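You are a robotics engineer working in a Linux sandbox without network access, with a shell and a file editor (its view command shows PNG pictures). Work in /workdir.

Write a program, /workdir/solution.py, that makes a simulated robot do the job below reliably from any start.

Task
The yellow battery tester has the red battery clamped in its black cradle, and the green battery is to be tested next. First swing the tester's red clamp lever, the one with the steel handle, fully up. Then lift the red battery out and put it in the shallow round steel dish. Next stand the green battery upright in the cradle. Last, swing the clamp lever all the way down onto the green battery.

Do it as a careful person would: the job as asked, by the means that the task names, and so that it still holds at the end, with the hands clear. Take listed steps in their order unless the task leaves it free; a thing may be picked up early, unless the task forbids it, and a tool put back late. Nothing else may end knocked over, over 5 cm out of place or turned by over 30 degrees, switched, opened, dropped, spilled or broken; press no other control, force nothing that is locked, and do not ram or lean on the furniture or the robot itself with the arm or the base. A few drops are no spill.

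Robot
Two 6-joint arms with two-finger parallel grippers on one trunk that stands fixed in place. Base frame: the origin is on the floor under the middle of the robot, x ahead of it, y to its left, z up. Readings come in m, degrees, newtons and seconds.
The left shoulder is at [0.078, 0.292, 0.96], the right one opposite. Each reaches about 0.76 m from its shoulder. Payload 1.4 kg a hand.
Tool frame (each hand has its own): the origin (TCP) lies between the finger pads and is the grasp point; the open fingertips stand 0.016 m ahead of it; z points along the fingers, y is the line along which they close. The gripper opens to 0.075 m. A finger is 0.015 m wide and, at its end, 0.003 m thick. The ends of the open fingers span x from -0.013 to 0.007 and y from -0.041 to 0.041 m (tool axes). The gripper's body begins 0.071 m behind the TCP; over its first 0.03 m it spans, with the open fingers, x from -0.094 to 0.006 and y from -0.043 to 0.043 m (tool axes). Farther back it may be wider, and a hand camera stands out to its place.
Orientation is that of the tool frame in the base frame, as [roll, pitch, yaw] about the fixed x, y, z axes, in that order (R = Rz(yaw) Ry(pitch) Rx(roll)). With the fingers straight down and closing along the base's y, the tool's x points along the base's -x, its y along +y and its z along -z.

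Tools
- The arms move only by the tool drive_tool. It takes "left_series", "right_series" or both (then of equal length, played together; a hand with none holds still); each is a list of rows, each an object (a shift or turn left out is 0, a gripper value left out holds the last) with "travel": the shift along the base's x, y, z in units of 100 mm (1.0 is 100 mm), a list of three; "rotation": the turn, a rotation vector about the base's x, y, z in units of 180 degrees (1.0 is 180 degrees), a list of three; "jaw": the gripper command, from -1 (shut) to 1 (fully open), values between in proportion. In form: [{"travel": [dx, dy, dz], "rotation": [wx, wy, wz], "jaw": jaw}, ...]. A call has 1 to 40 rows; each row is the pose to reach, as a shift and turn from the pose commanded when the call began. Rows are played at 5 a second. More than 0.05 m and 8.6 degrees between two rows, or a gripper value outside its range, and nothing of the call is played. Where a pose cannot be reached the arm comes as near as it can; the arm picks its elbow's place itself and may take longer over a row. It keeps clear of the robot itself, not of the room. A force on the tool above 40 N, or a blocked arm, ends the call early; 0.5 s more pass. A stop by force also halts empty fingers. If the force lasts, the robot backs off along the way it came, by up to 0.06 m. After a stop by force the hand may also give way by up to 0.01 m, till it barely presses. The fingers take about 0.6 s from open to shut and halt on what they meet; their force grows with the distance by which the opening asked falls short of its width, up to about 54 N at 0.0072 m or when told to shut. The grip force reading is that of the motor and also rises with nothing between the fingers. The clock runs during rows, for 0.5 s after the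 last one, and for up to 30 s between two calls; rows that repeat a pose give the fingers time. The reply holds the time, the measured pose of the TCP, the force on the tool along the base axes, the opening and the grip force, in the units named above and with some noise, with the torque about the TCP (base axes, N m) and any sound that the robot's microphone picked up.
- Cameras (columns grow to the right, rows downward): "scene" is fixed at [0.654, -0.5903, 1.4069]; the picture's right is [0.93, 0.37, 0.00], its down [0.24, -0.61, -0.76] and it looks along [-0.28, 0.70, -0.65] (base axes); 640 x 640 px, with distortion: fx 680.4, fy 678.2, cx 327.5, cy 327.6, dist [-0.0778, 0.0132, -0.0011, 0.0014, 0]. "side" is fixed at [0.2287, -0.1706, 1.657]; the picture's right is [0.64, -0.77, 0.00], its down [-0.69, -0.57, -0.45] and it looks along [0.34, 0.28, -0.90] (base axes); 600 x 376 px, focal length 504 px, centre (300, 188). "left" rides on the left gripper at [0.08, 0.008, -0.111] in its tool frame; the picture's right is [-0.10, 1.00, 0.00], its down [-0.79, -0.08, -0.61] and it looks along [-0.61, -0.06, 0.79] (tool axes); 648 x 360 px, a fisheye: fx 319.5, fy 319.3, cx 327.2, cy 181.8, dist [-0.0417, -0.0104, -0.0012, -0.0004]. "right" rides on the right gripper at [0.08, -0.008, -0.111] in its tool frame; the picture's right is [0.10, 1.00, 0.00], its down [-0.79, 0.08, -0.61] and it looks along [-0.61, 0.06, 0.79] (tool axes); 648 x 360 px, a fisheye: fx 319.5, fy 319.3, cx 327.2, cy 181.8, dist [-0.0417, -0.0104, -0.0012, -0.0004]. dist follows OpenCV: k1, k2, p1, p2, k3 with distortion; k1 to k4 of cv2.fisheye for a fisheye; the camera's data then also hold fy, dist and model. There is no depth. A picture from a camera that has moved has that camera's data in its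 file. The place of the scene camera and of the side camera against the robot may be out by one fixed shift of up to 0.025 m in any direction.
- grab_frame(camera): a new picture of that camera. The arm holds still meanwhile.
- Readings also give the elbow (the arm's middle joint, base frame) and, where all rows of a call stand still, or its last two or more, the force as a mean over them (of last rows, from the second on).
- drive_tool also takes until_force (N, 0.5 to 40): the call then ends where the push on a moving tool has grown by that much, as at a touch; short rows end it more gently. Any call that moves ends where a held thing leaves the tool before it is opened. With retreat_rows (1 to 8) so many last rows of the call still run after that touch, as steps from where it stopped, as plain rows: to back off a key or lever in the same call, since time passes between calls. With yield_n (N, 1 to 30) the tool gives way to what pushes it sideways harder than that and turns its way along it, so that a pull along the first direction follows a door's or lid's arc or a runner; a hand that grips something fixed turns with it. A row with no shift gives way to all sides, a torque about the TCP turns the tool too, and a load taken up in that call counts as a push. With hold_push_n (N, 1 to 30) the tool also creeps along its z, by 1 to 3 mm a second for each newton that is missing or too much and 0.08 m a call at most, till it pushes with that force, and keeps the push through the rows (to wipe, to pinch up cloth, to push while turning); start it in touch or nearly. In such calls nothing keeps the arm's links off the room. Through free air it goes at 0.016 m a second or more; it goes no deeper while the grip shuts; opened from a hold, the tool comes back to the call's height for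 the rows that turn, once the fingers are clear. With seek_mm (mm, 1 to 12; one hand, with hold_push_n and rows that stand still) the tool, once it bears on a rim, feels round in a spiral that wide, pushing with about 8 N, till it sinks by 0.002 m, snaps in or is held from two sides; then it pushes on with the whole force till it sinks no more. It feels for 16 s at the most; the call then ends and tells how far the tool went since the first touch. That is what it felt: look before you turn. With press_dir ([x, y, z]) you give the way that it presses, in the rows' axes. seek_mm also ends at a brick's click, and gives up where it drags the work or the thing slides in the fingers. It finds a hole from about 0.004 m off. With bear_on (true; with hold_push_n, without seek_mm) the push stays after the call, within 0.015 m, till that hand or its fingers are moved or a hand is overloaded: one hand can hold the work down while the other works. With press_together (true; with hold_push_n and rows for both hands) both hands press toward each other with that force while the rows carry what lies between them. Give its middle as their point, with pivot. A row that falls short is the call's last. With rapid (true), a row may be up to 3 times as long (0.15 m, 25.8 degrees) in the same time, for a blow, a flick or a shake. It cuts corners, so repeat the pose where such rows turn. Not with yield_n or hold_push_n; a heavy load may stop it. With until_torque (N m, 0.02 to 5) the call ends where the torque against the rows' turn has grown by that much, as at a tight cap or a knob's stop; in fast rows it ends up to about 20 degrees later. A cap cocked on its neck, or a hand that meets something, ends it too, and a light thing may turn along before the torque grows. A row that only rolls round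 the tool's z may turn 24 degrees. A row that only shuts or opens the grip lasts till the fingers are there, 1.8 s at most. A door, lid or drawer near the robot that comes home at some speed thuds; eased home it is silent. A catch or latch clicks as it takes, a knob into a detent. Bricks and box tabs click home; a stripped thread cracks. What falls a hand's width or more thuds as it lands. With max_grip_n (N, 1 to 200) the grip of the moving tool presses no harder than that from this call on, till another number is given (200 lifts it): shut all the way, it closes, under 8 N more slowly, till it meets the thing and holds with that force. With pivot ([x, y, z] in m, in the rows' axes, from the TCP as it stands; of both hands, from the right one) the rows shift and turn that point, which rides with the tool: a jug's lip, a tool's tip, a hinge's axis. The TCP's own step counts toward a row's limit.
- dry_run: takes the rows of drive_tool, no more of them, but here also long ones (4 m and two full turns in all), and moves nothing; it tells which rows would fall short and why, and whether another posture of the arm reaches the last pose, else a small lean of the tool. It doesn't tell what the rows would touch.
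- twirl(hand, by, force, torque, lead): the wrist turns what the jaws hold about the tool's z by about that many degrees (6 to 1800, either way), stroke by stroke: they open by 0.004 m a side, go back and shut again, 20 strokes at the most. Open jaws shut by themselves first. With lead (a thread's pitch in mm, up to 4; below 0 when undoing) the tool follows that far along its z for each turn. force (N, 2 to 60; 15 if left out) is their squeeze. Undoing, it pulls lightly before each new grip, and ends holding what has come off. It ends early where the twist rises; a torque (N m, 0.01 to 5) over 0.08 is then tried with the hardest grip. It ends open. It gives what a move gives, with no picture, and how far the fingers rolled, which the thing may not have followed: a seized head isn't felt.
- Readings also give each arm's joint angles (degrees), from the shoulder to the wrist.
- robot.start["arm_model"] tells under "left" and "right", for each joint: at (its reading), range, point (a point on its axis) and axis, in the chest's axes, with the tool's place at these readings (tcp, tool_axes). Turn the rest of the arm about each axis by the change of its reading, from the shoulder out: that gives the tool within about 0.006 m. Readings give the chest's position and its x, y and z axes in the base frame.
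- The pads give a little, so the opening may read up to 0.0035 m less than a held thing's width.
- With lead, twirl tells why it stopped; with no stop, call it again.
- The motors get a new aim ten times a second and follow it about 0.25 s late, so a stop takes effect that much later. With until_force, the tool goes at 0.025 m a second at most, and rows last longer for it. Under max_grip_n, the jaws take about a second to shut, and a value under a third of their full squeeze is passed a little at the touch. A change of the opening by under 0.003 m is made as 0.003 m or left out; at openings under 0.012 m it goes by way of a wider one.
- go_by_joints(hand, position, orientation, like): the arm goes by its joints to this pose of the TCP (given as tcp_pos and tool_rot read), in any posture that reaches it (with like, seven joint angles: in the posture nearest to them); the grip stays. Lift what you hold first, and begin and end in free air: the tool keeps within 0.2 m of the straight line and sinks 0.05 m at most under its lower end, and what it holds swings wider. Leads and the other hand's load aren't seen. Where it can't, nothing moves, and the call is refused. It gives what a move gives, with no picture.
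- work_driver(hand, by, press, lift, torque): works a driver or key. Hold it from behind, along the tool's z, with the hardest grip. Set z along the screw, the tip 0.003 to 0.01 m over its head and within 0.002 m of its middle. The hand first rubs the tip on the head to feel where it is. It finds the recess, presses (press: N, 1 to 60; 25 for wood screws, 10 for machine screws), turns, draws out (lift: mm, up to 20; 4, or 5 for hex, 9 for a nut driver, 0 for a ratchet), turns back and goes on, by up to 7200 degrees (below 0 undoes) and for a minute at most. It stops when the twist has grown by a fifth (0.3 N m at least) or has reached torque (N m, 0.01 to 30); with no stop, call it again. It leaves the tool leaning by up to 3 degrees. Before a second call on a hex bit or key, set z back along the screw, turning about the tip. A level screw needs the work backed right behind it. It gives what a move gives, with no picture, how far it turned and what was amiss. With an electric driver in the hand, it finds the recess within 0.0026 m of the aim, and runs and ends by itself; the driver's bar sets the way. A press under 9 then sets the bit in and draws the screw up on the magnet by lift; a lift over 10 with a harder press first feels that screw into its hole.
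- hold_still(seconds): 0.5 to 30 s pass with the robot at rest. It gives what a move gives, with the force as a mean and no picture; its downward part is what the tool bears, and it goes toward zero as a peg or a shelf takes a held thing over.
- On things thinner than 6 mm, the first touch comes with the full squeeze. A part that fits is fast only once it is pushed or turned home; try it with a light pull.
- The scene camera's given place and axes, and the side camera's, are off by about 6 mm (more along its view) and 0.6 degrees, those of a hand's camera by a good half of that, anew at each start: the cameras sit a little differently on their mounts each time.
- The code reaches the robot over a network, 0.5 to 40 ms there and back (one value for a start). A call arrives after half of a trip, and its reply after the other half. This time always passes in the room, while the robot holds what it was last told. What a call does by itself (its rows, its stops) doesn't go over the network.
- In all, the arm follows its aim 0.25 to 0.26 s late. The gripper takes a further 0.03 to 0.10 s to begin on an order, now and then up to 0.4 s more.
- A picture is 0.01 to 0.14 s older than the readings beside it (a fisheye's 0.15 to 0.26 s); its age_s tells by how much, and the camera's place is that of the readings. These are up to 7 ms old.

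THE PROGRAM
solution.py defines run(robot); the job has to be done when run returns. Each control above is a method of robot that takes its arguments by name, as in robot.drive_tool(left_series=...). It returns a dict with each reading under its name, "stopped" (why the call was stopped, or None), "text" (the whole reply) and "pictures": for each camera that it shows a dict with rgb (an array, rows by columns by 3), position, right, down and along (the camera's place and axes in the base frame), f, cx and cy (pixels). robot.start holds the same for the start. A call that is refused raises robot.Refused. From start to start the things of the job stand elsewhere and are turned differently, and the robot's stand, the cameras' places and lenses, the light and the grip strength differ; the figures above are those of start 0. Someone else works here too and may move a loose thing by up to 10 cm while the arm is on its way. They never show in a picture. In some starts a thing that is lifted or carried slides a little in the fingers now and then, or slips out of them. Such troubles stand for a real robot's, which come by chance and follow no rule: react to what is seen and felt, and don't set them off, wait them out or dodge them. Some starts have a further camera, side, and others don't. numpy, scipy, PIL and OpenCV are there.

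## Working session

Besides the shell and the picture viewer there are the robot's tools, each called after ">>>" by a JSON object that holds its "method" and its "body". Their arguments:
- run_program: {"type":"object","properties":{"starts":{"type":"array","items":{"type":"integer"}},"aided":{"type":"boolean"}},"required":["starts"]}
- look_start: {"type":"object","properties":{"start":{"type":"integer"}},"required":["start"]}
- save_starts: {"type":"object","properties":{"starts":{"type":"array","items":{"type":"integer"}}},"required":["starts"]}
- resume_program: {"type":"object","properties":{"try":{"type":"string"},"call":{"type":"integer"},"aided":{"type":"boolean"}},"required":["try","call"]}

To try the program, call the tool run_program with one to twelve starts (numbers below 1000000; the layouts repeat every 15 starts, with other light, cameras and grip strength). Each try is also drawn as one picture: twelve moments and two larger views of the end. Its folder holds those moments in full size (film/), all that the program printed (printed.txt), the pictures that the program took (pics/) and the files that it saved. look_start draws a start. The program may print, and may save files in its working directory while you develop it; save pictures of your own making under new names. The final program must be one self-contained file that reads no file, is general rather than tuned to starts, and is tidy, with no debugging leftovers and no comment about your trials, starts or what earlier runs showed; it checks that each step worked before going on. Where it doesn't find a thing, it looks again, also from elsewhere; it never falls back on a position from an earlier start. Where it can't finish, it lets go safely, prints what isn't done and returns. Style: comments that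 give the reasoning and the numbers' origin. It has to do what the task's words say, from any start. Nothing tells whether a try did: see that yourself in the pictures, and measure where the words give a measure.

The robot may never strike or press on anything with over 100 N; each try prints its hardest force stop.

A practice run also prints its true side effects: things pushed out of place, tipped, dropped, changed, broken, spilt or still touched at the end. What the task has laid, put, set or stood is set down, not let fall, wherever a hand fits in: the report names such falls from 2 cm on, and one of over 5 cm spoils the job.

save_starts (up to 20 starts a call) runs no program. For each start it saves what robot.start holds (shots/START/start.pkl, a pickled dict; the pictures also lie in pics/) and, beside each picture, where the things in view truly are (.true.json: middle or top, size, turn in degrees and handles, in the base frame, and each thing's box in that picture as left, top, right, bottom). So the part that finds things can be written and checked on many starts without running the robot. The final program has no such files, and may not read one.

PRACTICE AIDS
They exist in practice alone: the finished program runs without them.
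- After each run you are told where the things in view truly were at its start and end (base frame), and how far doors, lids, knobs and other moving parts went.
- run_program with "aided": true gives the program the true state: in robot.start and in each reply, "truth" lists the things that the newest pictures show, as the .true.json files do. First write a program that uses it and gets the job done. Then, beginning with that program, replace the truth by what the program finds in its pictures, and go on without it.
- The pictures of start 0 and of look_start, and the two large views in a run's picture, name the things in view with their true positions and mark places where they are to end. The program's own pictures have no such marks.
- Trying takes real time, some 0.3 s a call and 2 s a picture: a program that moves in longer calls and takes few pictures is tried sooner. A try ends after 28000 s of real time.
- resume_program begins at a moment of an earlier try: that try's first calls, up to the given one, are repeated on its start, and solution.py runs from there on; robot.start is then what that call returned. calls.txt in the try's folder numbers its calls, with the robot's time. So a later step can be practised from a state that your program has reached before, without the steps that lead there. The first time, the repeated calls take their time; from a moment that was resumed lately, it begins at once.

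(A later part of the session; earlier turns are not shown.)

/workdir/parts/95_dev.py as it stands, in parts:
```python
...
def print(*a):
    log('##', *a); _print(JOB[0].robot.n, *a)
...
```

>>> {"method": "run_program", "body": {"starts": [210,211,212,213,214,215,216,217,218,219,223,224]}}

```text
start 210: the program ran to its end; ended at 568 s after 261 calls; force stops 0; side effects: none; picture: runs/032_start210/film.png
truly, at the start (base frame, m): battery tester contact arm middle [0.609, 0.074, 0.884], turned to 1.2 degrees (shut 0.0, open 100.0); torch battery middle [0.6, 0.074, 0.837], turned -90.0 degrees; steel parts dish middle [0.511, -0.183, 0.793], turned -167.0 degrees; torch battery middle [0.601, 0.168, 0.81], turned -99.0 degrees; battery tester cradle top [0.6, 0.074, 0.807], turned -90.0 degrees; battery tester test button middle [0.587, -0.01, 0.811], slid to -0.0 (shut 0.0, open 0.005); battery tester middle [0.621, 0.03, 0.826], turned -90.0 degrees
truly, at the end (base frame, m): battery tester contact arm middle [0.607, 0.083, 0.884], turned to 1.2 degrees (shut 0.0, open 100.0); torch battery middle [0.525, -0.183, 0.814], turned -94.0 degrees; steel parts dish middle [0.511, -0.183, 0.793], turned -167.0 degrees; torch battery middle [0.6, 0.083, 0.837], turned -96.0 degrees; battery tester cradle top [0.597, 0.083, 0.807], turned -91.0 degrees; combination spanner middle [0.61, 0.395, 0.783], turned -90.0 degrees
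truly, parts that move: battery tester contact arm turns from 0 (shut) to 100 (open) degrees: 1.2 at the start, 0.6 to 100 on the way, 1.2 at the end; battery tester test button slides from 0 (shut) to 5 (open) mm: -0 at the start, -0 to -0 on the way, -0 at the end; bearing packer lid turns from 0 (shut) to 100 (open) degrees: -0 at the start, -0 to -0 on the way, -0 at the end; bearing packer lever turns from 0 (shut) to 14 (open) degrees: -0 at the start, -0 to -0 on the way, -0 at the end
Step: swing the lever up
Step: swing the lever up
Step: put the red battery in the dish
Step: stand the green battery in the cradle
Step: swing the lever down
Step: swing the lever down
Done: the red battery is in the dish, and the green one is clamped in the cradle.

start 211: the program ran to its end; ended at 392 s after 177 calls; force stops 0; side effects: none; picture: runs/032_start211/film.png
truly, at the start (base frame, m): battery tester contact arm middle [0.509, 0.143, 0.884], turned to 1.2 degrees (shut 0.0, open 100.0); torch battery middle [0.499, 0.143, 0.837], turned -90.0 degrees; steel parts dish middle [0.368, -0.18, 0.793], turned 6.0 degrees; torch battery middle [0.356, 0.291, 0.81], turned 57.0 degrees; battery tester cradle top [0.5, 0.143, 0.807], turned -90.0 degrees; dry ball bearing middle [0.55, -0.138, 0.787], turned -90.0 degrees; bearing packer lever middle [0.648, -0.343, 0.876], turned to -0.0 degrees (shut 0.0, open 14.0); bearing packer lid middle [0.646, -0.243, 0.827], turned to -0.0 degrees (shut 0.0, open 100.0); sanding block middle [0.54, -0.53, 0.797], turned -90.0 degrees; bearing packer middle [0.67, -0.288, 0.809], turned -90.0 degrees; battery tester test button middle [0.487, 0.059, 0.811], slid to -0.0 (shut 0.0, open 0.005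); battery tester middle [0.521, 0.099, 0.826], turned -90.0 degrees; polishing pad middle [0.65, -0.53, 0.794]; new spark plug middle [0.61, 0.307, 0.829], turned -90.0 degrees; combination spanner middle [0.51, 0.464, 0.783], turned -90.0 degrees; old spark plug middle [0.61, 0.397, 0.829], turned -90.0 degrees
truly, at the end (base frame, m): battery tester contact arm middle [0.511, 0.146, 0.884], turned to 1.2 degrees (shut 0.0, open 100.0); torch battery middle [0.375, -0.177, 0.814], turned -145.0 degrees; steel parts dish middle [0.368, -0.18, 0.793], turned 6.0 degrees; torch battery middle [0.504, 0.146, 0.837], turned 24.0 degrees; battery tester cradle top [0.502, 0.146, 0.807], turned -90.0 degrees; combination spanner middle [0.51, 0.464, 0.783], turned -90.0 degrees; sanding block middle [0.54, -0.53, 0.797], turned -90.0 degrees; old spark plug middle [0.61, 0.397, 0.829], turned -90.0 degrees; new spark plug middle [0.61, 0.307, 0.829], turned -90.0 degrees; bearing packer lever middle [0.648, -0.343, 0.876], turned to -0.0 degrees (shut 0.0, open 14.0); cylinder head middle [0.61, 0.352, 0.799], turned -90.0 degrees
truly, parts that move: battery tester contact arm turns from 0 (shut) to 100 (open) degrees: 1.2 at the start, 0.9 to 100 on the way, 1.2 at the end; bearing packer lever turns from 0 (shut) to 14 (open) degrees: -0 at the start, -0 to -0 on the way, -0 at the end; bearing packer lid turns from 0 (shut) to 100 (open) degrees: -0 at the start, -0 to -0 on the way, -0 at the end; battery tester test button slides from 0 (shut) to 5 (open) mm: -0 at the start, -0 to -0 on the way, -0 at the end
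Step: swing the lever up
Step: swing the lever up
Step: put the red battery in the dish
Step: stand the green battery in the cradle
Step: swing the lever down
Done: the red battery is in the dish, and the green one is clamped in the cradle.

start 212: the program ran to its end; ended at 1216 s after 454 calls; force stops 0; side effects: none; picture: runs/032_start212/film.png
truly, at the start (base frame, m): battery tester contact arm middle [0.559, -0.039, 0.884], turned to 1.2 degrees (shut 0.0, open 100.0); torch battery middle [0.549, -0.039, 0.837], turned -90.0 degrees; steel parts dish middle [0.46, -0.26, 0.793], turned -90.0 degrees; torch battery middle [0.55, 0.08, 0.81], turned -90.0 degrees; battery tester cradle top [0.549, -0.039, 0.807], turned -90.0 degrees; battery tester test button middle [0.537, -0.123, 0.811], slid to -0.0 (shut 0.0, open 0.005); battery tester middle [0.57, -0.083, 0.826], turned -90.0 degrees; dry ball bearing middle [0.6, -0.32, 0.787], turned -90.0 degrees; combination spanner middle [0.56, 0.282, 0.783], turned -90.0 degrees
truly, at the end (base frame, m): battery tester contact arm middle [0.562, -0.031, 0.884], turned to 1.2 degrees (shut 0.0, open 100.0); torch battery middle [0.463, -0.265, 0.814], turned -82.0 degrees; steel parts dish middle [0.46, -0.26, 0.793], turned -90.0 degrees; torch battery middle [0.555, -0.031, 0.837], turned -1.0 degrees; battery tester cradle top [0.553, -0.031, 0.807], turned -89.0 degrees; combination spanner middle [0.56, 0.282, 0.783], turned -90.0 degrees
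truly, parts that move: battery tester contact arm turns from 0 (shut) to 100 (open) degrees: 1.2 at the start, 0.5 to 100 on the way, 1.2 at the end; battery tester test button slides from 0 (shut) to 5 (open) mm: -0 at the start, -0 to -0 on the way, -0 at the end; bearing packer lid turns from 0 (shut) to 100 (open) degrees: -0 at the start, -0 to -0 on the way, -0 at the end; bearing packer lever turns from 0 (shut) to 14 (open) degrees: -0 at the start, -0 to -0 on the way, -0 at the end
Step: swing the lever up
Step: swing the lever up
Step: put the red battery in the dish
Step: stand the green battery in the cradle
Trouble: the green battery left the fingers
Step: stand the green battery in the cradle
Step: stand the green battery in the cradle
Trouble: the green battery isn't where it was
Step: stand the green battery in the cradle
Trouble: the green battery isn't where it was
Step: stand the green battery in the cradle
Trouble: the green battery isn't where it was
Step: stand the green battery in the cradle
Trouble: the green battery isn't where it was
Step: stand the green battery in the cradle
Trouble: the green battery isn't where it was
Step: stand the green battery in the cradle
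Trouble: the green battery isn't where it was
Step: stand the green battery in the cradle
Trouble: the left arm can't reach there
Trouble: the left arm can't reach there
Step: stand the green battery in the cradle
Trouble: the green battery left the fingers
Step: stand the green battery in the cradle
Step: swing the lever down
Step: swing the lever down
Done: the red battery is in the dish, and the green one is clamped in the cradle.

start 213: the program ran to its end; ended at 517 s after 236 calls; force stops 0; side effects: none; picture: runs/032_start213/film.png
truly, at the start (base frame, m): battery tester contact arm middle [0.559, 0.011, 0.884], turned to 1.2 degrees (shut 0.0, open 100.0); torch battery middle [0.549, 0.011, 0.837], turned -90.0 degrees; steel parts dish middle [0.46, -0.21, 0.793], turned -90.0 degrees; torch battery middle [0.55, 0.13, 0.81], turned -90.0 degrees; battery tester cradle top [0.549, 0.011, 0.807], turned -90.0 degrees; battery tester test button middle [0.537, -0.073, 0.811], slid to -0.0 (shut 0.0, open 0.005); battery tester middle [0.57, -0.033, 0.826], turned -90.0 degrees; combination spanner middle [0.56, 0.332, 0.783], turned -90.0 degrees
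truly, at the end (base frame, m): battery tester contact arm middle [0.558, 0.019, 0.884], turned to 1.2 degrees (shut 0.0, open 100.0); torch battery middle [0.465, -0.212, 0.814], turned -142.0 degrees; steel parts dish middle [0.46, -0.21, 0.793], turned -90.0 degrees; torch battery middle [0.551, 0.019, 0.837], turned -114.0 degrees; battery tester cradle top [0.549, 0.019, 0.807], turned -90.0 degrees; combination spanner middle [0.56, 0.332, 0.783], turned -90.0 degrees
truly, parts that move: battery tester contact arm turns from 0 (shut) to 100 (open) degrees: 1.2 at the start, 0.5 to 100 on the way, 1.2 at the end; battery tester test button slides from 0 (shut) to 5 (open) mm: -0 at the start, -0 to -0 on the way, -0 at the end; bearing packer lid turns from 0 (shut) to 100 (open) degrees: -0 at the start, -0 to -0 on the way, -0 at the end; bearing packer lever turns from 0 (shut) to 14 (open) degrees: -0 at the start, -0 to -0 on the way, -0 at the end
Step: swing the lever up
Step: swing the lever up
Step: put the red battery in the dish
Step: stand the green battery in the cradle
Step: swing the lever down
Step: swing the lever down
Done: the red battery is in the dish, and the green one is clamped in the cradle.

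start 214: the program ran to its end; ended at 390 s after 177 calls; force stops 0; side effects: none; picture: runs/032_start214/film.png
truly, at the start (base frame, m): battery tester contact arm middle [0.509, 0.154, 0.884], turned to 1.2 degrees (shut 0.0, open 100.0); torch battery middle [0.499, 0.154, 0.837], turned -90.0 degrees; steel parts dish middle [0.313, -0.014, 0.793], turned 157.0 degrees; torch battery middle [0.466, 0.301, 0.81], turned -177.0 degrees; battery tester cradle top [0.5, 0.154, 0.807], turned -90.0 degrees; dry ball bearing middle [0.55, -0.127, 0.787], turned -90.0 degrees; bearing packer lever middle [0.648, -0.332, 0.876], turned to -0.0 degrees (shut 0.0, open 14.0); bearing packer lid middle [0.646, -0.232, 0.827], turned to -0.0 degrees (shut 0.0, open 100.0); sanding block middle [0.54, -0.53, 0.797], turned -90.0 degrees; bearing packer middle [0.67, -0.277, 0.809], turned -90.0 degrees; battery tester test button middle [0.487, 0.07, 0.811], slid to -0.0 (shut 0.0, open 0.005); battery tester middle [0.521, 0.11, 0.826], turned -90.0 degrees; polishing pad middle [0.65, -0.53, 0.794]; scouring pad middle [0.6, -0.64, 0.795]; new spark plug middle [0.61, 0.318, 0.829], turned -90.0 degrees; combination spanner middle [0.51, 0.475, 0.783], turned -90.0 degrees
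truly, at the end (base frame, m): battery tester contact arm middle [0.507, 0.157, 0.884], turned to 1.2 degrees (shut 0.0, open 100.0); torch battery middle [0.32, -0.025, 0.814], turned -156.0 degrees; steel parts dish middle [0.313, -0.014, 0.793], turned 157.0 degrees; torch battery middle [0.501, 0.157, 0.837], turned -178.0 degrees; battery tester cradle top [0.498, 0.157, 0.807], turned -90.0 degrees; combination spanner middle [0.51, 0.475, 0.783], turned -90.0 degrees; sanding block middle [0.54, -0.53, 0.797], turned -90.0 degrees; old spark plug middle [0.61, 0.408, 0.829], turned -90.0 degrees; new spark plug middle [0.61, 0.318, 0.829], turned -90.0 degrees; cylinder head middle [0.61, 0.363, 0.799], turned -90.0 degrees; bearing packer lever middle [0.648, -0.332, 0.876], turned to -0.0 degrees (shut 0.0, open 14.0); socket middle [0.63, 0.51, 0.797], turned -90.0 degrees
truly, parts that move: battery tester contact arm turns from 0 (shut) to 100 (open) degrees: 1.2 at the start, 1.1 to 100 on the way, 1.2 at the end; bearing packer lever turns from 0 (shut) to 14 (open) degrees: -0 at the start, -0 to -0 on the way, -0 at the end; bearing packer lid turns from 0 (shut) to 100 (open) degrees: -0 at the start, -0 to -0 on the way, -0 at the end; battery tester test button slides from 0 (shut) to 5 (open) mm: -0 at the start, -0 to -0 on the way, -0 at the end
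Step: swing the lever up
Step: swing the lever up
Step: put the red battery in the dish
Step: stand the green battery in the cradle
Step: swing the lever down
Done: the red battery is in the dish, and the green one is clamped in the cradle.

start 215: the program ran to its end; ended at 405 s after 184 calls; force stops 0; side effects: none; picture: runs/032_start215/film.png
truly, at the start (base frame, m): battery tester contact arm middle [0.559, 0.102, 0.884], turned to 1.1 degrees (shut 0.0, open 100.0); torch battery middle [0.549, 0.102, 0.837], turned -90.0 degrees; steel parts dish middle [0.375, -0.169, 0.793], turned 133.0 degrees; torch battery middle [0.472, 0.188, 0.81], turned 32.0 degrees; battery tester cradle top [0.55, 0.102, 0.807], turned -90.0 degrees; battery tester test button middle [0.537, 0.018, 0.811], slid to -0.0 (shut 0.0, open 0.005); battery tester middle [0.571, 0.058, 0.826], turned -90.0 degrees; new spark plug middle [0.66, 0.266, 0.829], turned -90.0 degrees; dry ball bearing middle [0.6, -0.179, 0.787], turned -90.0 degrees; combination spanner middle [0.56, 0.423, 0.783], turned -90.0 degrees
truly, at the end (base frame, m): battery tester contact arm middle [0.561, 0.104, 0.884], turned to 1.2 degrees (shut 0.0, open 100.0); torch battery middle [0.377, -0.171, 0.814], turned -157.0 degrees; steel parts dish middle [0.375, -0.169, 0.793], turned 133.0 degrees; torch battery middle [0.554, 0.103, 0.837], turned 58.0 degrees; battery tester cradle top [0.552, 0.104, 0.807], turned -90.0 degrees; combination spanner middle [0.56, 0.423, 0.783], turned -90.0 degrees; sanding block middle [0.59, -0.58, 0.797], turned -90.0 degrees
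truly, parts that move: battery tester contact arm turns from 0 (shut) to 100 (open) degrees: 1.1 at the start, 1 to 100 on the way, 1.2 at the end; battery tester test button slides from 0 (shut) to 5 (open) mm: -0 at the start, -0 to -0 on the way, -0 at the end; bearing packer lid turns from 0 (shut) to 100 (open) degrees: -0 at the start, -0 to -0 on the way, -0 at the end; bearing packer lever turns from 0 (shut) to 14 (open) degrees: -0 at the start, -0 to -0 on the way, -0 at the end
Step: swing the lever up
Step: swing the lever up
Step: put the red battery in the dish
Step: stand the green battery in the cradle
Step: swing the lever down
Done: the red battery is in the dish, and the green one is clamped in the cradle.

start 216: the program ran to its end; ended at 376 s after 165 calls; force stops 0; side effects: none; picture: runs/032_start216/film.png
truly, at the start (base frame, m): battery tester contact arm middle [0.459, 0.118, 0.884], turned to 1.1 degrees (shut 0.0, open 100.0); torch battery middle [0.449, 0.118, 0.837], turned -90.0 degrees; steel parts dish middle [0.287, -0.153, 0.793], turned 179.0 degrees; torch battery middle [0.376, 0.11, 0.81], turned 9.0 degrees; battery tester cradle top [0.45, 0.118, 0.807], turned -90.0 degrees; battery tester test button middle [0.437, 0.034, 0.811], slid to -0.0 (shut 0.0, open 0.005); battery tester middle [0.471, 0.074, 0.826], turned -90.0 degrees; dry ball bearing middle [0.5, -0.163, 0.787], turned -90.0 degrees; new spark plug middle [0.56, 0.282, 0.829], turned -90.0 degrees; cylinder head middle [0.56, 0.327, 0.799], turned -90.0 degrees; old spark plug middle [0.56, 0.372, 0.829], turned -90.0 degrees; combination spanner middle [0.46, 0.439, 0.783], turned -90.0 degrees; bearing packer lid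 middle [0.596, -0.268, 0.827], turned to -0.0 degrees (shut 0.0, open 100.0)
truly, at the end (base frame, m): battery tester contact arm middle [0.465, 0.117, 0.884], turned to 1.2 degrees (shut 0.0, open 100.0); torch battery middle [0.298, -0.156, 0.814], turned -157.0 degrees; steel parts dish middle [0.287, -0.153, 0.793], turned 179.0 degrees; torch battery middle [0.458, 0.116, 0.837], turned 31.0 degrees; battery tester cradle top [0.456, 0.117, 0.807], turned -90.0 degrees; combination spanner middle [0.46, 0.439, 0.783], turned -90.0 degrees; sanding block middle [0.49, -0.58, 0.797], turned -90.0 degrees; old spark plug middle [0.56, 0.372, 0.829], turned -90.0 degrees; bearing packer lever middle [0.598, -0.368, 0.876], turned to -0.0 degrees (shut 0.0, open 14.0); new spark plug middle [0.56, 0.282, 0.829], turned -90.0 degrees; cylinder head middle [0.56, 0.327, 0.799], turned -90.0 degrees; socket middle [0.58, 0.46, 0.797], turned -90.0 degrees; bearing packer lid middle [0.596, -0.268, 0.827], turned to -0.0 degrees (shut 0.0, open 100.0); dry ball bearing middle [0.5, -0.163, 0.787], turned -90.0 degrees; bearing packer middle [0.62, -0.313, 0.809], turned -90.0 degrees; polishing pad middle [0.6, -0.58, 0.794]
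truly, parts that move: battery tester contact arm turns from 0 (shut) to 100 (open) degrees: 1.1 at the start, 0.8 to 100 on the way, 1.2 at the end; battery tester test button slides from 0 (shut) to 5 (open) mm: -0 at the start, -0 to -0 on the way, -0 at the end; bearing packer lid turns from 0 (shut) to 100 (open) degrees: -0 at the start, -0 to -0 on the way, -0 at the end; bearing packer lever turns from 0 (shut) to 14 (open) degrees: -0 at the start, -0 to -0 on the way, -0 at the end
Step: swing the lever up
Step: swing the lever up
Step: put the red battery in the dish
Step: stand the green battery in the cradle
Step: swing the lever down
Done: the red battery is in the dish, and the green one is clamped in the cradle.

start 217: the program ran to its end; ended at 394 s after 171 calls; force stops 0; side effects: none; picture: runs/032_start217/film.png
truly, at the start (base frame, m): battery tester contact arm middle [0.509, 0.038, 0.884], turned to 1.2 degrees (shut 0.0, open 100.0); torch battery middle [0.5, 0.038, 0.837], turned -90.0 degrees; steel parts dish middle [0.366, -0.067, 0.793], turned -122.0 degrees; torch battery middle [0.46, 0.234, 0.81], turned 9.0 degrees; battery tester cradle top [0.5, 0.038, 0.807], turned -90.0 degrees; battery tester test button middle [0.487, -0.046, 0.811], slid to -0.0 (shut 0.0, open 0.005); battery tester middle [0.521, -0.006, 0.826], turned -90.0 degrees; new spark plug middle [0.61, 0.202, 0.829], turned -90.0 degrees; combination spanner middle [0.51, 0.359, 0.783], turned -90.0 degrees; old spark plug middle [0.61, 0.292, 0.829], turned -90.0 degrees; cylinder head middle [0.61, 0.247, 0.799], turned -90.0 degrees; dry ball bearing middle [0.55, -0.243, 0.787], turned -90.0 degrees
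truly, at the end (base frame, m): battery tester contact arm middle [0.515, 0.037, 0.884], turned to 1.2 degrees (shut 0.0, open 100.0); torch battery middle [0.373, -0.068, 0.814], turned -138.0 degrees; steel parts dish middle [0.366, -0.067, 0.793], turned -122.0 degrees; torch battery middle [0.508, 0.037, 0.837], turned 18.0 degrees; battery tester cradle top [0.506, 0.037, 0.807], turned -91.0 degrees; combination spanner middle [0.51, 0.359, 0.783], turned -90.0 degrees; sanding block middle [0.54, -0.63, 0.797], turned -90.0 degrees; bearing packer lever middle [0.648, -0.448, 0.876], turned to -0.0 degrees (shut 0.0, open 14.0); dry ball bearing middle [0.55, -0.243, 0.787], turned -90.0 degrees; old spark plug middle [0.61, 0.292, 0.829], turned -90.0 degrees; socket middle [0.63, 0.41, 0.797], turned -90.0 degrees
truly, parts that move: battery tester contact arm turns from 0 (shut) to 100 (open) degrees: 1.2 at the start, 0.8 to 100 on the way, 1.2 at the end; battery tester test button slides from 0 (shut) to 5 (open) mm: -0 at the start, -0 to -0 on the way, -0 at the end; bearing packer lever turns from 0 (shut) to 14 (open) degrees: -0 at the start, -0 to -0 on the way, -0 at the end; bearing packer lid turns from 0 (shut) to 100 (open) degrees: -0 at the start, -0 to -0 on the way, -0 at the end
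Step: swing the lever up
Step: swing the lever up
Step: put the red battery in the dish
Step: stand the green battery in the cradle
Step: swing the lever down
Done: the red battery is in the dish, and the green one is clamped in the cradle.

start 218: the program ran to its end; ended at 389 s after 173 calls; force stops 0; side effects: none; picture: runs/032_start218/film.png
truly, at the start (base frame, m): battery tester contact arm middle [0.509, 0.092, 0.884], turned to 1.2 degrees (shut 0.0, open 100.0); torch battery middle [0.499, 0.092, 0.837], turned -90.0 degrees; steel parts dish middle [0.348, -0.19, 0.793], turned 23.0 degrees; torch battery middle [0.427, 0.165, 0.81], turned 105.0 degrees; battery tester cradle top [0.5, 0.092, 0.807], turned -90.0 degrees; battery tester test button middle [0.487, 0.008, 0.811], slid to -0.0 (shut 0.0, open 0.005); battery tester middle [0.521, 0.048, 0.826], turned -90.0 degrees; dry ball bearing middle [0.55, -0.19, 0.787], turned -90.0 degrees; new spark plug middle [0.61, 0.255, 0.829], turned -90.0 degrees
truly, at the end (base frame, m): battery tester contact arm middle [0.506, 0.097, 0.884], turned to 1.2 degrees (shut 0.0, open 100.0); torch battery middle [0.355, -0.199, 0.814], turned -141.0 degrees; steel parts dish middle [0.348, -0.19, 0.793], turned 23.0 degrees; torch battery middle [0.499, 0.096, 0.837], turned 119.0 degrees; battery tester cradle top [0.497, 0.097, 0.807], turned -90.0 degrees; combination spanner middle [0.51, 0.412, 0.783], turned -90.0 degrees; sanding block middle [0.54, -0.58, 0.797], turned -90.0 degrees; old spark plug middle [0.61, 0.345, 0.829], turned -90.0 degrees; bearing packer lever middle [0.648, -0.395, 0.876], turned to -0.0 degrees (shut 0.0, open 14.0); cylinder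 head middle [0.61, 0.3, 0.799], turned -90.0 degrees; socket middle [0.63, 0.46, 0.797], turned -90.0 degrees; new spark plug middle [0.61, 0.255, 0.829], turned -90.0 degrees; dry ball bearing middle [0.55, -0.19, 0.787], turned -90.0 degrees
truly, parts that move: battery tester contact arm turns from 0 (shut) to 100 (open) degrees: 1.2 at the start, 0.9 to 100 on the way, 1.2 at the end; battery tester test button slides from 0 (shut) to 5 (open) mm: -0 at the start, -0 to -0 on the way, -0 at the end; bearing packer lever turns from 0 (shut) to 14 (open) degrees: -0 at the start, -0 to -0 on the way, -0 at the end; bearing packer lid turns from 0 (shut) to 100 (open) degrees: -0 at the start, -0 to -0 on the way, -0 at the end
Step: swing the lever up
Step: swing the lever up
Step: put the red battery in the dish
Step: stand the green battery in the cradle
Step: swing the lever down
Done: the red battery is in the dish, and the green one is clamped in the cradle.

start 219: the program ran to its end; ended at 430 s after 198 calls; force stops 0; side effects: none; picture: runs/032_start219/film.png
truly, at the start (base frame, m): battery tester contact arm middle [0.559, 0.161, 0.884], turned to 1.2 degrees (shut 0.0, open 100.0); torch battery middle [0.549, 0.161, 0.837], turned -90.0 degrees; steel parts dish middle [0.46, -0.06, 0.793], turned -90.0 degrees; torch battery middle [0.55, 0.28, 0.81], turned -90.0 degrees; battery tester cradle top [0.549, 0.161, 0.807], turned -90.0 degrees; sanding block middle [0.59, -0.48, 0.797], turned -90.0 degrees; dry ball bearing middle [0.6, -0.12, 0.787], turned -90.0 degrees; bearing packer lever middle [0.698, -0.325, 0.876], turned to -0.0 degrees (shut 0.0, open 14.0); bearing packer lid middle [0.696, -0.225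, 0.827], turned to -0.0 degrees (shut 0.0, open 100.0); bearing packer middle [0.72, -0.27, 0.809], turned -90.0 degrees; battery tester test button middle [0.537, 0.077, 0.811], slid to -0.0 (shut 0.0, open 0.005); polishing pad middle [0.7, -0.48, 0.794]; battery tester middle [0.57, 0.117, 0.826], turned -90.0 degrees; scouring pad middle [0.65, -0.59, 0.795]; new spark plug middle [0.66, 0.325, 0.829], turned -90.0 degrees; combination spanner middle [0.56, 0.482, 0.783], turned -90.0 degrees
truly, at the end (base frame, m): battery tester contact arm middle [0.558, 0.166, 0.884], turned to 1.2 degrees (shut 0.0, open 100.0); torch battery middle [0.465, -0.064, 0.814], turned -131.0 degrees; steel parts dish middle [0.46, -0.06, 0.793], turned -90.0 degrees; torch battery middle [0.551, 0.164, 0.837], turned -73.0 degrees; battery tester cradle top [0.549, 0.166, 0.807], turned -89.0 degrees; combination spanner middle [0.56, 0.482, 0.783], turned -90.0 degrees; sanding block middle [0.59, -0.48, 0.797], turned -90.0 degrees
truly, parts that move: battery tester contact arm turns from 0 (shut) to 100 (open) degrees: 1.2 at the start, 1 to 100 on the way, 1.2 at the end; bearing packer lever turns from 0 (shut) to 14 (open) degrees: -0 at the start, -0 to -0 on the way, -0 at the end; bearing packer lid turns from 0 (shut) to 100 (open) degrees: -0 at the start, -0 to -0 on the way, -0 at the end; battery tester test button slides from 0 (shut) to 5 (open) mm: -0 at the start, -0 to -0 on the way, -0 at the end
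Step: swing the lever up
Step: swing the lever up
Step: put the red battery in the dish
Step: stand the green battery in the cradle
Step: swing the lever down
Done: the red battery is in the dish, and the green one is clamped in the cradle.

start 223: the program ran to its end; ended at 463 s after 214 calls; force stops 0; side effects: none; picture: runs/032_start223/film.png
truly, at the start (base frame, m): battery tester contact arm middle [0.609, 0.111, 0.884], turned to 1.2 degrees (shut 0.0, open 100.0); torch battery middle [0.599, 0.111, 0.837], turned -90.0 degrees; steel parts dish middle [0.51, -0.11, 0.793], turned -90.0 degrees; torch battery middle [0.6, 0.23, 0.81], turned -90.0 degrees; battery tester cradle top [0.599, 0.111, 0.807], turned -90.0 degrees; dry ball bearing middle [0.65, -0.17, 0.787], turned -90.0 degrees; sanding block middle [0.64, -0.53, 0.797], turned -90.0 degrees; bearing packer lid middle [0.746, -0.275, 0.827], turned to -0.0 degrees (shut 0.0, open 100.0); bearing packer lever middle [0.748, -0.375, 0.876], turned to -0.0 degrees (shut 0.0, open 14.0); bearing packer middle [0.77, -0.32, 0.809], turned -90.0 degrees; battery tester test button middle [0.587, 0.027, 0.811], slid to -0.0 (shut 0.0, open 0.005); battery tester middle [0.62, 0.067, 0.826], turned -90.0 degrees; polishing pad middle [0.75, -0.53, 0.794]
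truly, at the end (base frame, m): battery tester contact arm middle [0.612, 0.115, 0.884], turned to 1.2 degrees (shut 0.0, open 100.0); torch battery middle [0.514, -0.111, 0.814], turned -144.0 degrees; steel parts dish middle [0.51, -0.11, 0.793], turned -90.0 degrees; torch battery middle [0.605, 0.115, 0.837], turned -37.0 degrees; battery tester cradle top [0.603, 0.115, 0.807], turned -91.0 degrees; combination spanner middle [0.61, 0.432, 0.783], turned -90.0 degrees
truly, parts that move: battery tester contact arm turns from 0 (shut) to 100 (open) degrees: 1.2 at the start, 0.9 to 100 on the way, 1.2 at the end; bearing packer lid turns from 0 (shut) to 100 (open) degrees: -0 at the start, -0 to -0 on the way, -0 at the end; bearing packer lever turns from 0 (shut) to 14 (open) degrees: -0 at the start, -0 to -0 on the way, -0 at the end; battery tester test button slides from 0 (shut) to 5 (open) mm: -0 at the start, -0 to -0 on the way, -0 at the end
Step: swing the lever up
Step: swing the lever up
Step: put the red battery in the dish
Step: stand the green battery in the cradle
Step: swing the lever down
Done: the red battery is in the dish, and the green one is clamped in the cradle.

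start 224: the program ran to its end; ended at 479 s after 220 calls; force stops 0; side effects: none; picture: runs/032_start224/film.png
truly, at the start (base frame, m): battery tester contact arm middle [0.609, 0.061, 0.884], turned to 1.2 degrees (shut 0.0, open 100.0); torch battery middle [0.599, 0.061, 0.837], turned -90.0 degrees; steel parts dish middle [0.51, -0.16, 0.793], turned -90.0 degrees; torch battery middle [0.6, 0.18, 0.81], turned -90.0 degrees; battery tester cradle top [0.599, 0.061, 0.807], turned -90.0 degrees; battery tester test button middle [0.587, -0.023, 0.811], slid to -0.0 (shut 0.0, open 0.005); battery tester middle [0.62, 0.017, 0.826], turned -90.0 degrees
truly, at the end (base frame, m): battery tester contact arm middle [0.619, 0.063, 0.884], turned to 1.2 degrees (shut 0.0, open 100.0); torch battery middle [0.517, -0.162, 0.814], turned -129.0 degrees; steel parts dish middle [0.51, -0.16, 0.793], turned -90.0 degrees; torch battery middle [0.612, 0.062, 0.837], turned -87.0 degrees; battery tester cradle top [0.61, 0.063, 0.807], turned -91.0 degrees; combination spanner middle [0.61, 0.382, 0.783], turned -90.0 degrees
truly, parts that move: battery tester contact arm turns from 0 (shut) to 100 (open) degrees: 1.2 at the start, 1.1 to 100 on the way, 1.2 at the end; battery tester test button slides from 0 (shut) to 5 (open) mm: -0 at the start, -0 to -0 on the way, -0 at the end; bearing packer lid turns from 0 (shut) to 100 (open) degrees: -0 at the start, -0 to -0 on the way, -0 at the end; bearing packer lever turns from 0 (shut) to 14 (open) degrees: -0 at the start, -0 to -0 on the way, -0 at the end
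Step: swing the lever up
Step: swing the lever up
Step: put the red battery in the dish
Step: stand the green battery in the cradle
Step: swing the lever down
Done: the red battery is in the dish, and the green one is clamped in the cradle.
```

View /workdir/runs/032_start212/film.png

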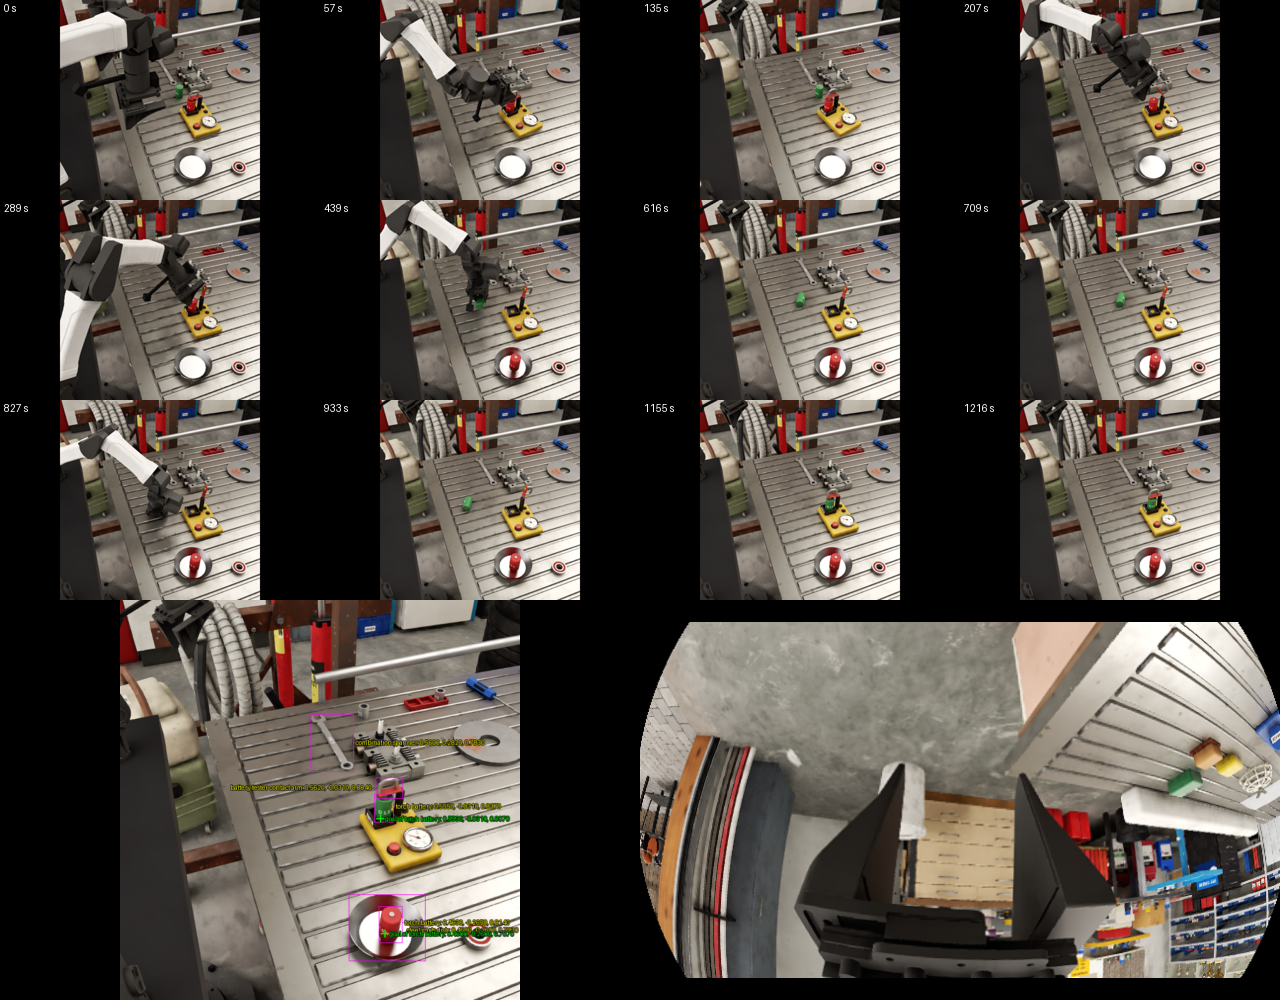

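```bash
cd /workdir; ls runs/032_start212/pics/*.png | sed 's/.*\///; s/.png//' | awk -F_ '$1>125' | tr '\n' ' '; for s in 43 45; do python - $s <<'P'
import re,sys
L=[re.sub(r'\s+',' ',l)[:200] for l in open(f'runs/027_start{sys.argv[1]}/log.txt') if ' move ' not in l]
i=[k for k,l in enumerate(L) if "isn't where it was" in l][0]
print();print('\n'.join(re.sub(r'LEV.*t0 B','B',l) for l in L[i-19:i+1]))
P
done
```

```text
130_scene 131_left 133_left 135_left 145_scene 146_left 149_scene 153_right 155_right 157_right 163_right 166_right 167_scene 181_scene 183_left 185_left 188_left 192_left 196_scene 199_left 202_left 204_left 207_left 211_left 215_left 217_left 233_scene 236_left 239_left 241_left 243_left 246_scene 249_left 252_left 254_left 256_left 259_scene 262_left 265_left 267_left 269_left 272_scene 275_left 277_left 280_left 283_left 286_scene 289_left 291_left 293_left 295_left 299_scene 302_left 304_left 307_left 309_left 313_scene 316_left 321_left 323_left 325_left 328_scene 331_left 333_left 347_scene 350_left 352_left 354_left 356_left 365_scene 368_left 370_left 372_left 374_left 378_left 381_left 384_left 387_left 390_left 396_left 409_scene 412_left 414_left 416_left 424_scene 425_left 427_left 429_left 438_scene 439_left 441_left 443_left 451_scene 452_left 454_left 457_left 470_scene 472_left 474_left 476_left 499_scene 
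 197 scene loc green sh 0.00 n 0 d [0. 0. 0.] [0. 0. 0.] 
 find_cells scene green [(array([-152.8, -50.4, 13.5]), np.float64(-0.03), np.float64(0.92))] 
 197 scene loc green sh 1.00 n 69 d [-3.6 -1.9 -0.3] [-0.7 -0.1 -0.7] 
 197 dish scene [ -84.9 -225.4 0. ] 0.64 
SURVEY 197 tester [597.5 115. 780. ] 0.1 lev 98.1 {'red': (array([ -79.8, -230.3, 33.5]), 2), 'green': (array([-151.1, -52.4, 16.6]), 90)} dish [ -84.9 -225.4 0. ] cpu 54 
 TESTER off home [-1.8 2.6] -0.3 
## Step: stand the green battery in the cradle 
 > find_plus ['green'] 
 200 left loc tester sh 1.00 n 264 d [-5.4 -0.7 3.3] [ 0.7 -2.1 0.3] B[0.447, 0.062, 0.796] t90 
 200 left loc green sh 1.00 n 125 d [-0.6 0.2 -1.6] [ 1.3 0.3 -1.1] 
 grip chosen left ((45, 90),) cpu 108 
 203 left loc tester sh 0.95 n 94 d [-3.8 -4.7 -7.5] [-4.1 1.5 1.1] B[0.447, 0.062, 0.796] t90 
 203 left loc green sh 0.74 n 115 d [-0.8 4. 0. ] [-0.6 -0.1 -0.5] 
 > pick ['green'] 
 205 left loc tester sh 0.89 n 75 d [0.6 2.7 1.4] [-0. -0.1 0.1] B[0.447, 0.062, 0.796] t90 
 205 left loc green sh 0.72 n 126 d [ 1.4 0. -0.4] [-0.2 -0. 0.1] 
 207 left loc tester sh 0.91 n 20 d [-1.7 0.8 0.7] [ 0.5 -0.2 -0.1] B[0.447, 0.062, 0.796] t90 
 207 left loc green sh 0.57 n 114 d [-0.3 0.5 0.3] [0.5 0.1 0.1] 
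 find_cells left green [] 
## Trouble: the green battery isn't where it was 

 198 scene loc green sh 0.00 n 0 d [0. 0. 0.] [0. 0. 0.] 
 find_cells scene green [(array([-95.2, 111.8, 14.2]), np.float64(-0.03), np.float64(0.84))] 
 198 scene loc green sh 0.93 n 62 d [-1.2 0.1 -0.7] [-0.3 0.1 0.3] 
 198 dish scene [ -89. -257.8 0. ] 0.72 
SURVEY 198 tester [608.6 75.6 780. ] -0.8 lev 98.6 {'red': (array([ -79.4, -255.7, 33.7]), 2), 'green': (array([-93.3, 109. , 16.6]), 90)} dish [ -89. -257.8 0. ] cpu 71 
 TESTER off home [ 4. -1.8] -0.3 
## Step: stand the green battery in the cradle 
 > find_plus ['green'] 
 201 left loc tester sh 0.97 n 132 d [ -6.2 -0.1 -12.4] [ 2.3 0.5 -1.8] B[0.511, 0.182, 0.796] t90 
 201 left loc green sh 0.98 n 120 d [-1.3 3.3 -0.5] [ 2.4 -0.6 1. ] 
 grip chosen left ((45, 90),) cpu 81 
 203 left loc tester sh 0.99 n 127 d [ 6.3 9.6 -22.9] [3.7 2.5 0.4] B[0.511, 0.182, 0.796] t90 
 203 left loc green sh 0.76 n 110 d [-2.7 -0.3 0.3] [-1.8 0.4 0.5] 
 > pick ['green'] 
 205 left loc tester sh 0.93 n 117 d [-2. 0.5 0.6] [ 0.4 0.5 -0.6] B[0.511, 0.182, 0.796] t90 
 205 left loc green sh 0.71 n 120 d [-0.1 -1. -1.6] [-0.1 -0. -0.6] 
 208 left loc tester sh 0.91 n 81 d [ 3. -0.5 0.4] [-0.2 0.1 -0.1] B[0.511, 0.182, 0.796] t90 
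 208 left loc green sh 0.52 n 106 d [-3.7 2.1 0. ] [ 0.3 -0.1 -1.5] 
 find_cells left green [] 
## Trouble: the green battery isn't where it was 
```

```bash
cd /workdir && cmp solution.py old/v7/solution.py && echo same && wc solution.py && ls parts exp old
```

```text
same
 1895 12380 98932 solution.py
exp:
e1.py
e2.py
e3.py
e4.py
e5.py
e6.py
e7.py
e8.py
e9.py

old:
90_main_exp.py
v2
v3
v4
v5
v6
v7

parts:
10_geom.py
20_solid.py
30_view.py
40_find.py
50_hand.py
60_bench.py
70_job.py
95_dev.py
```

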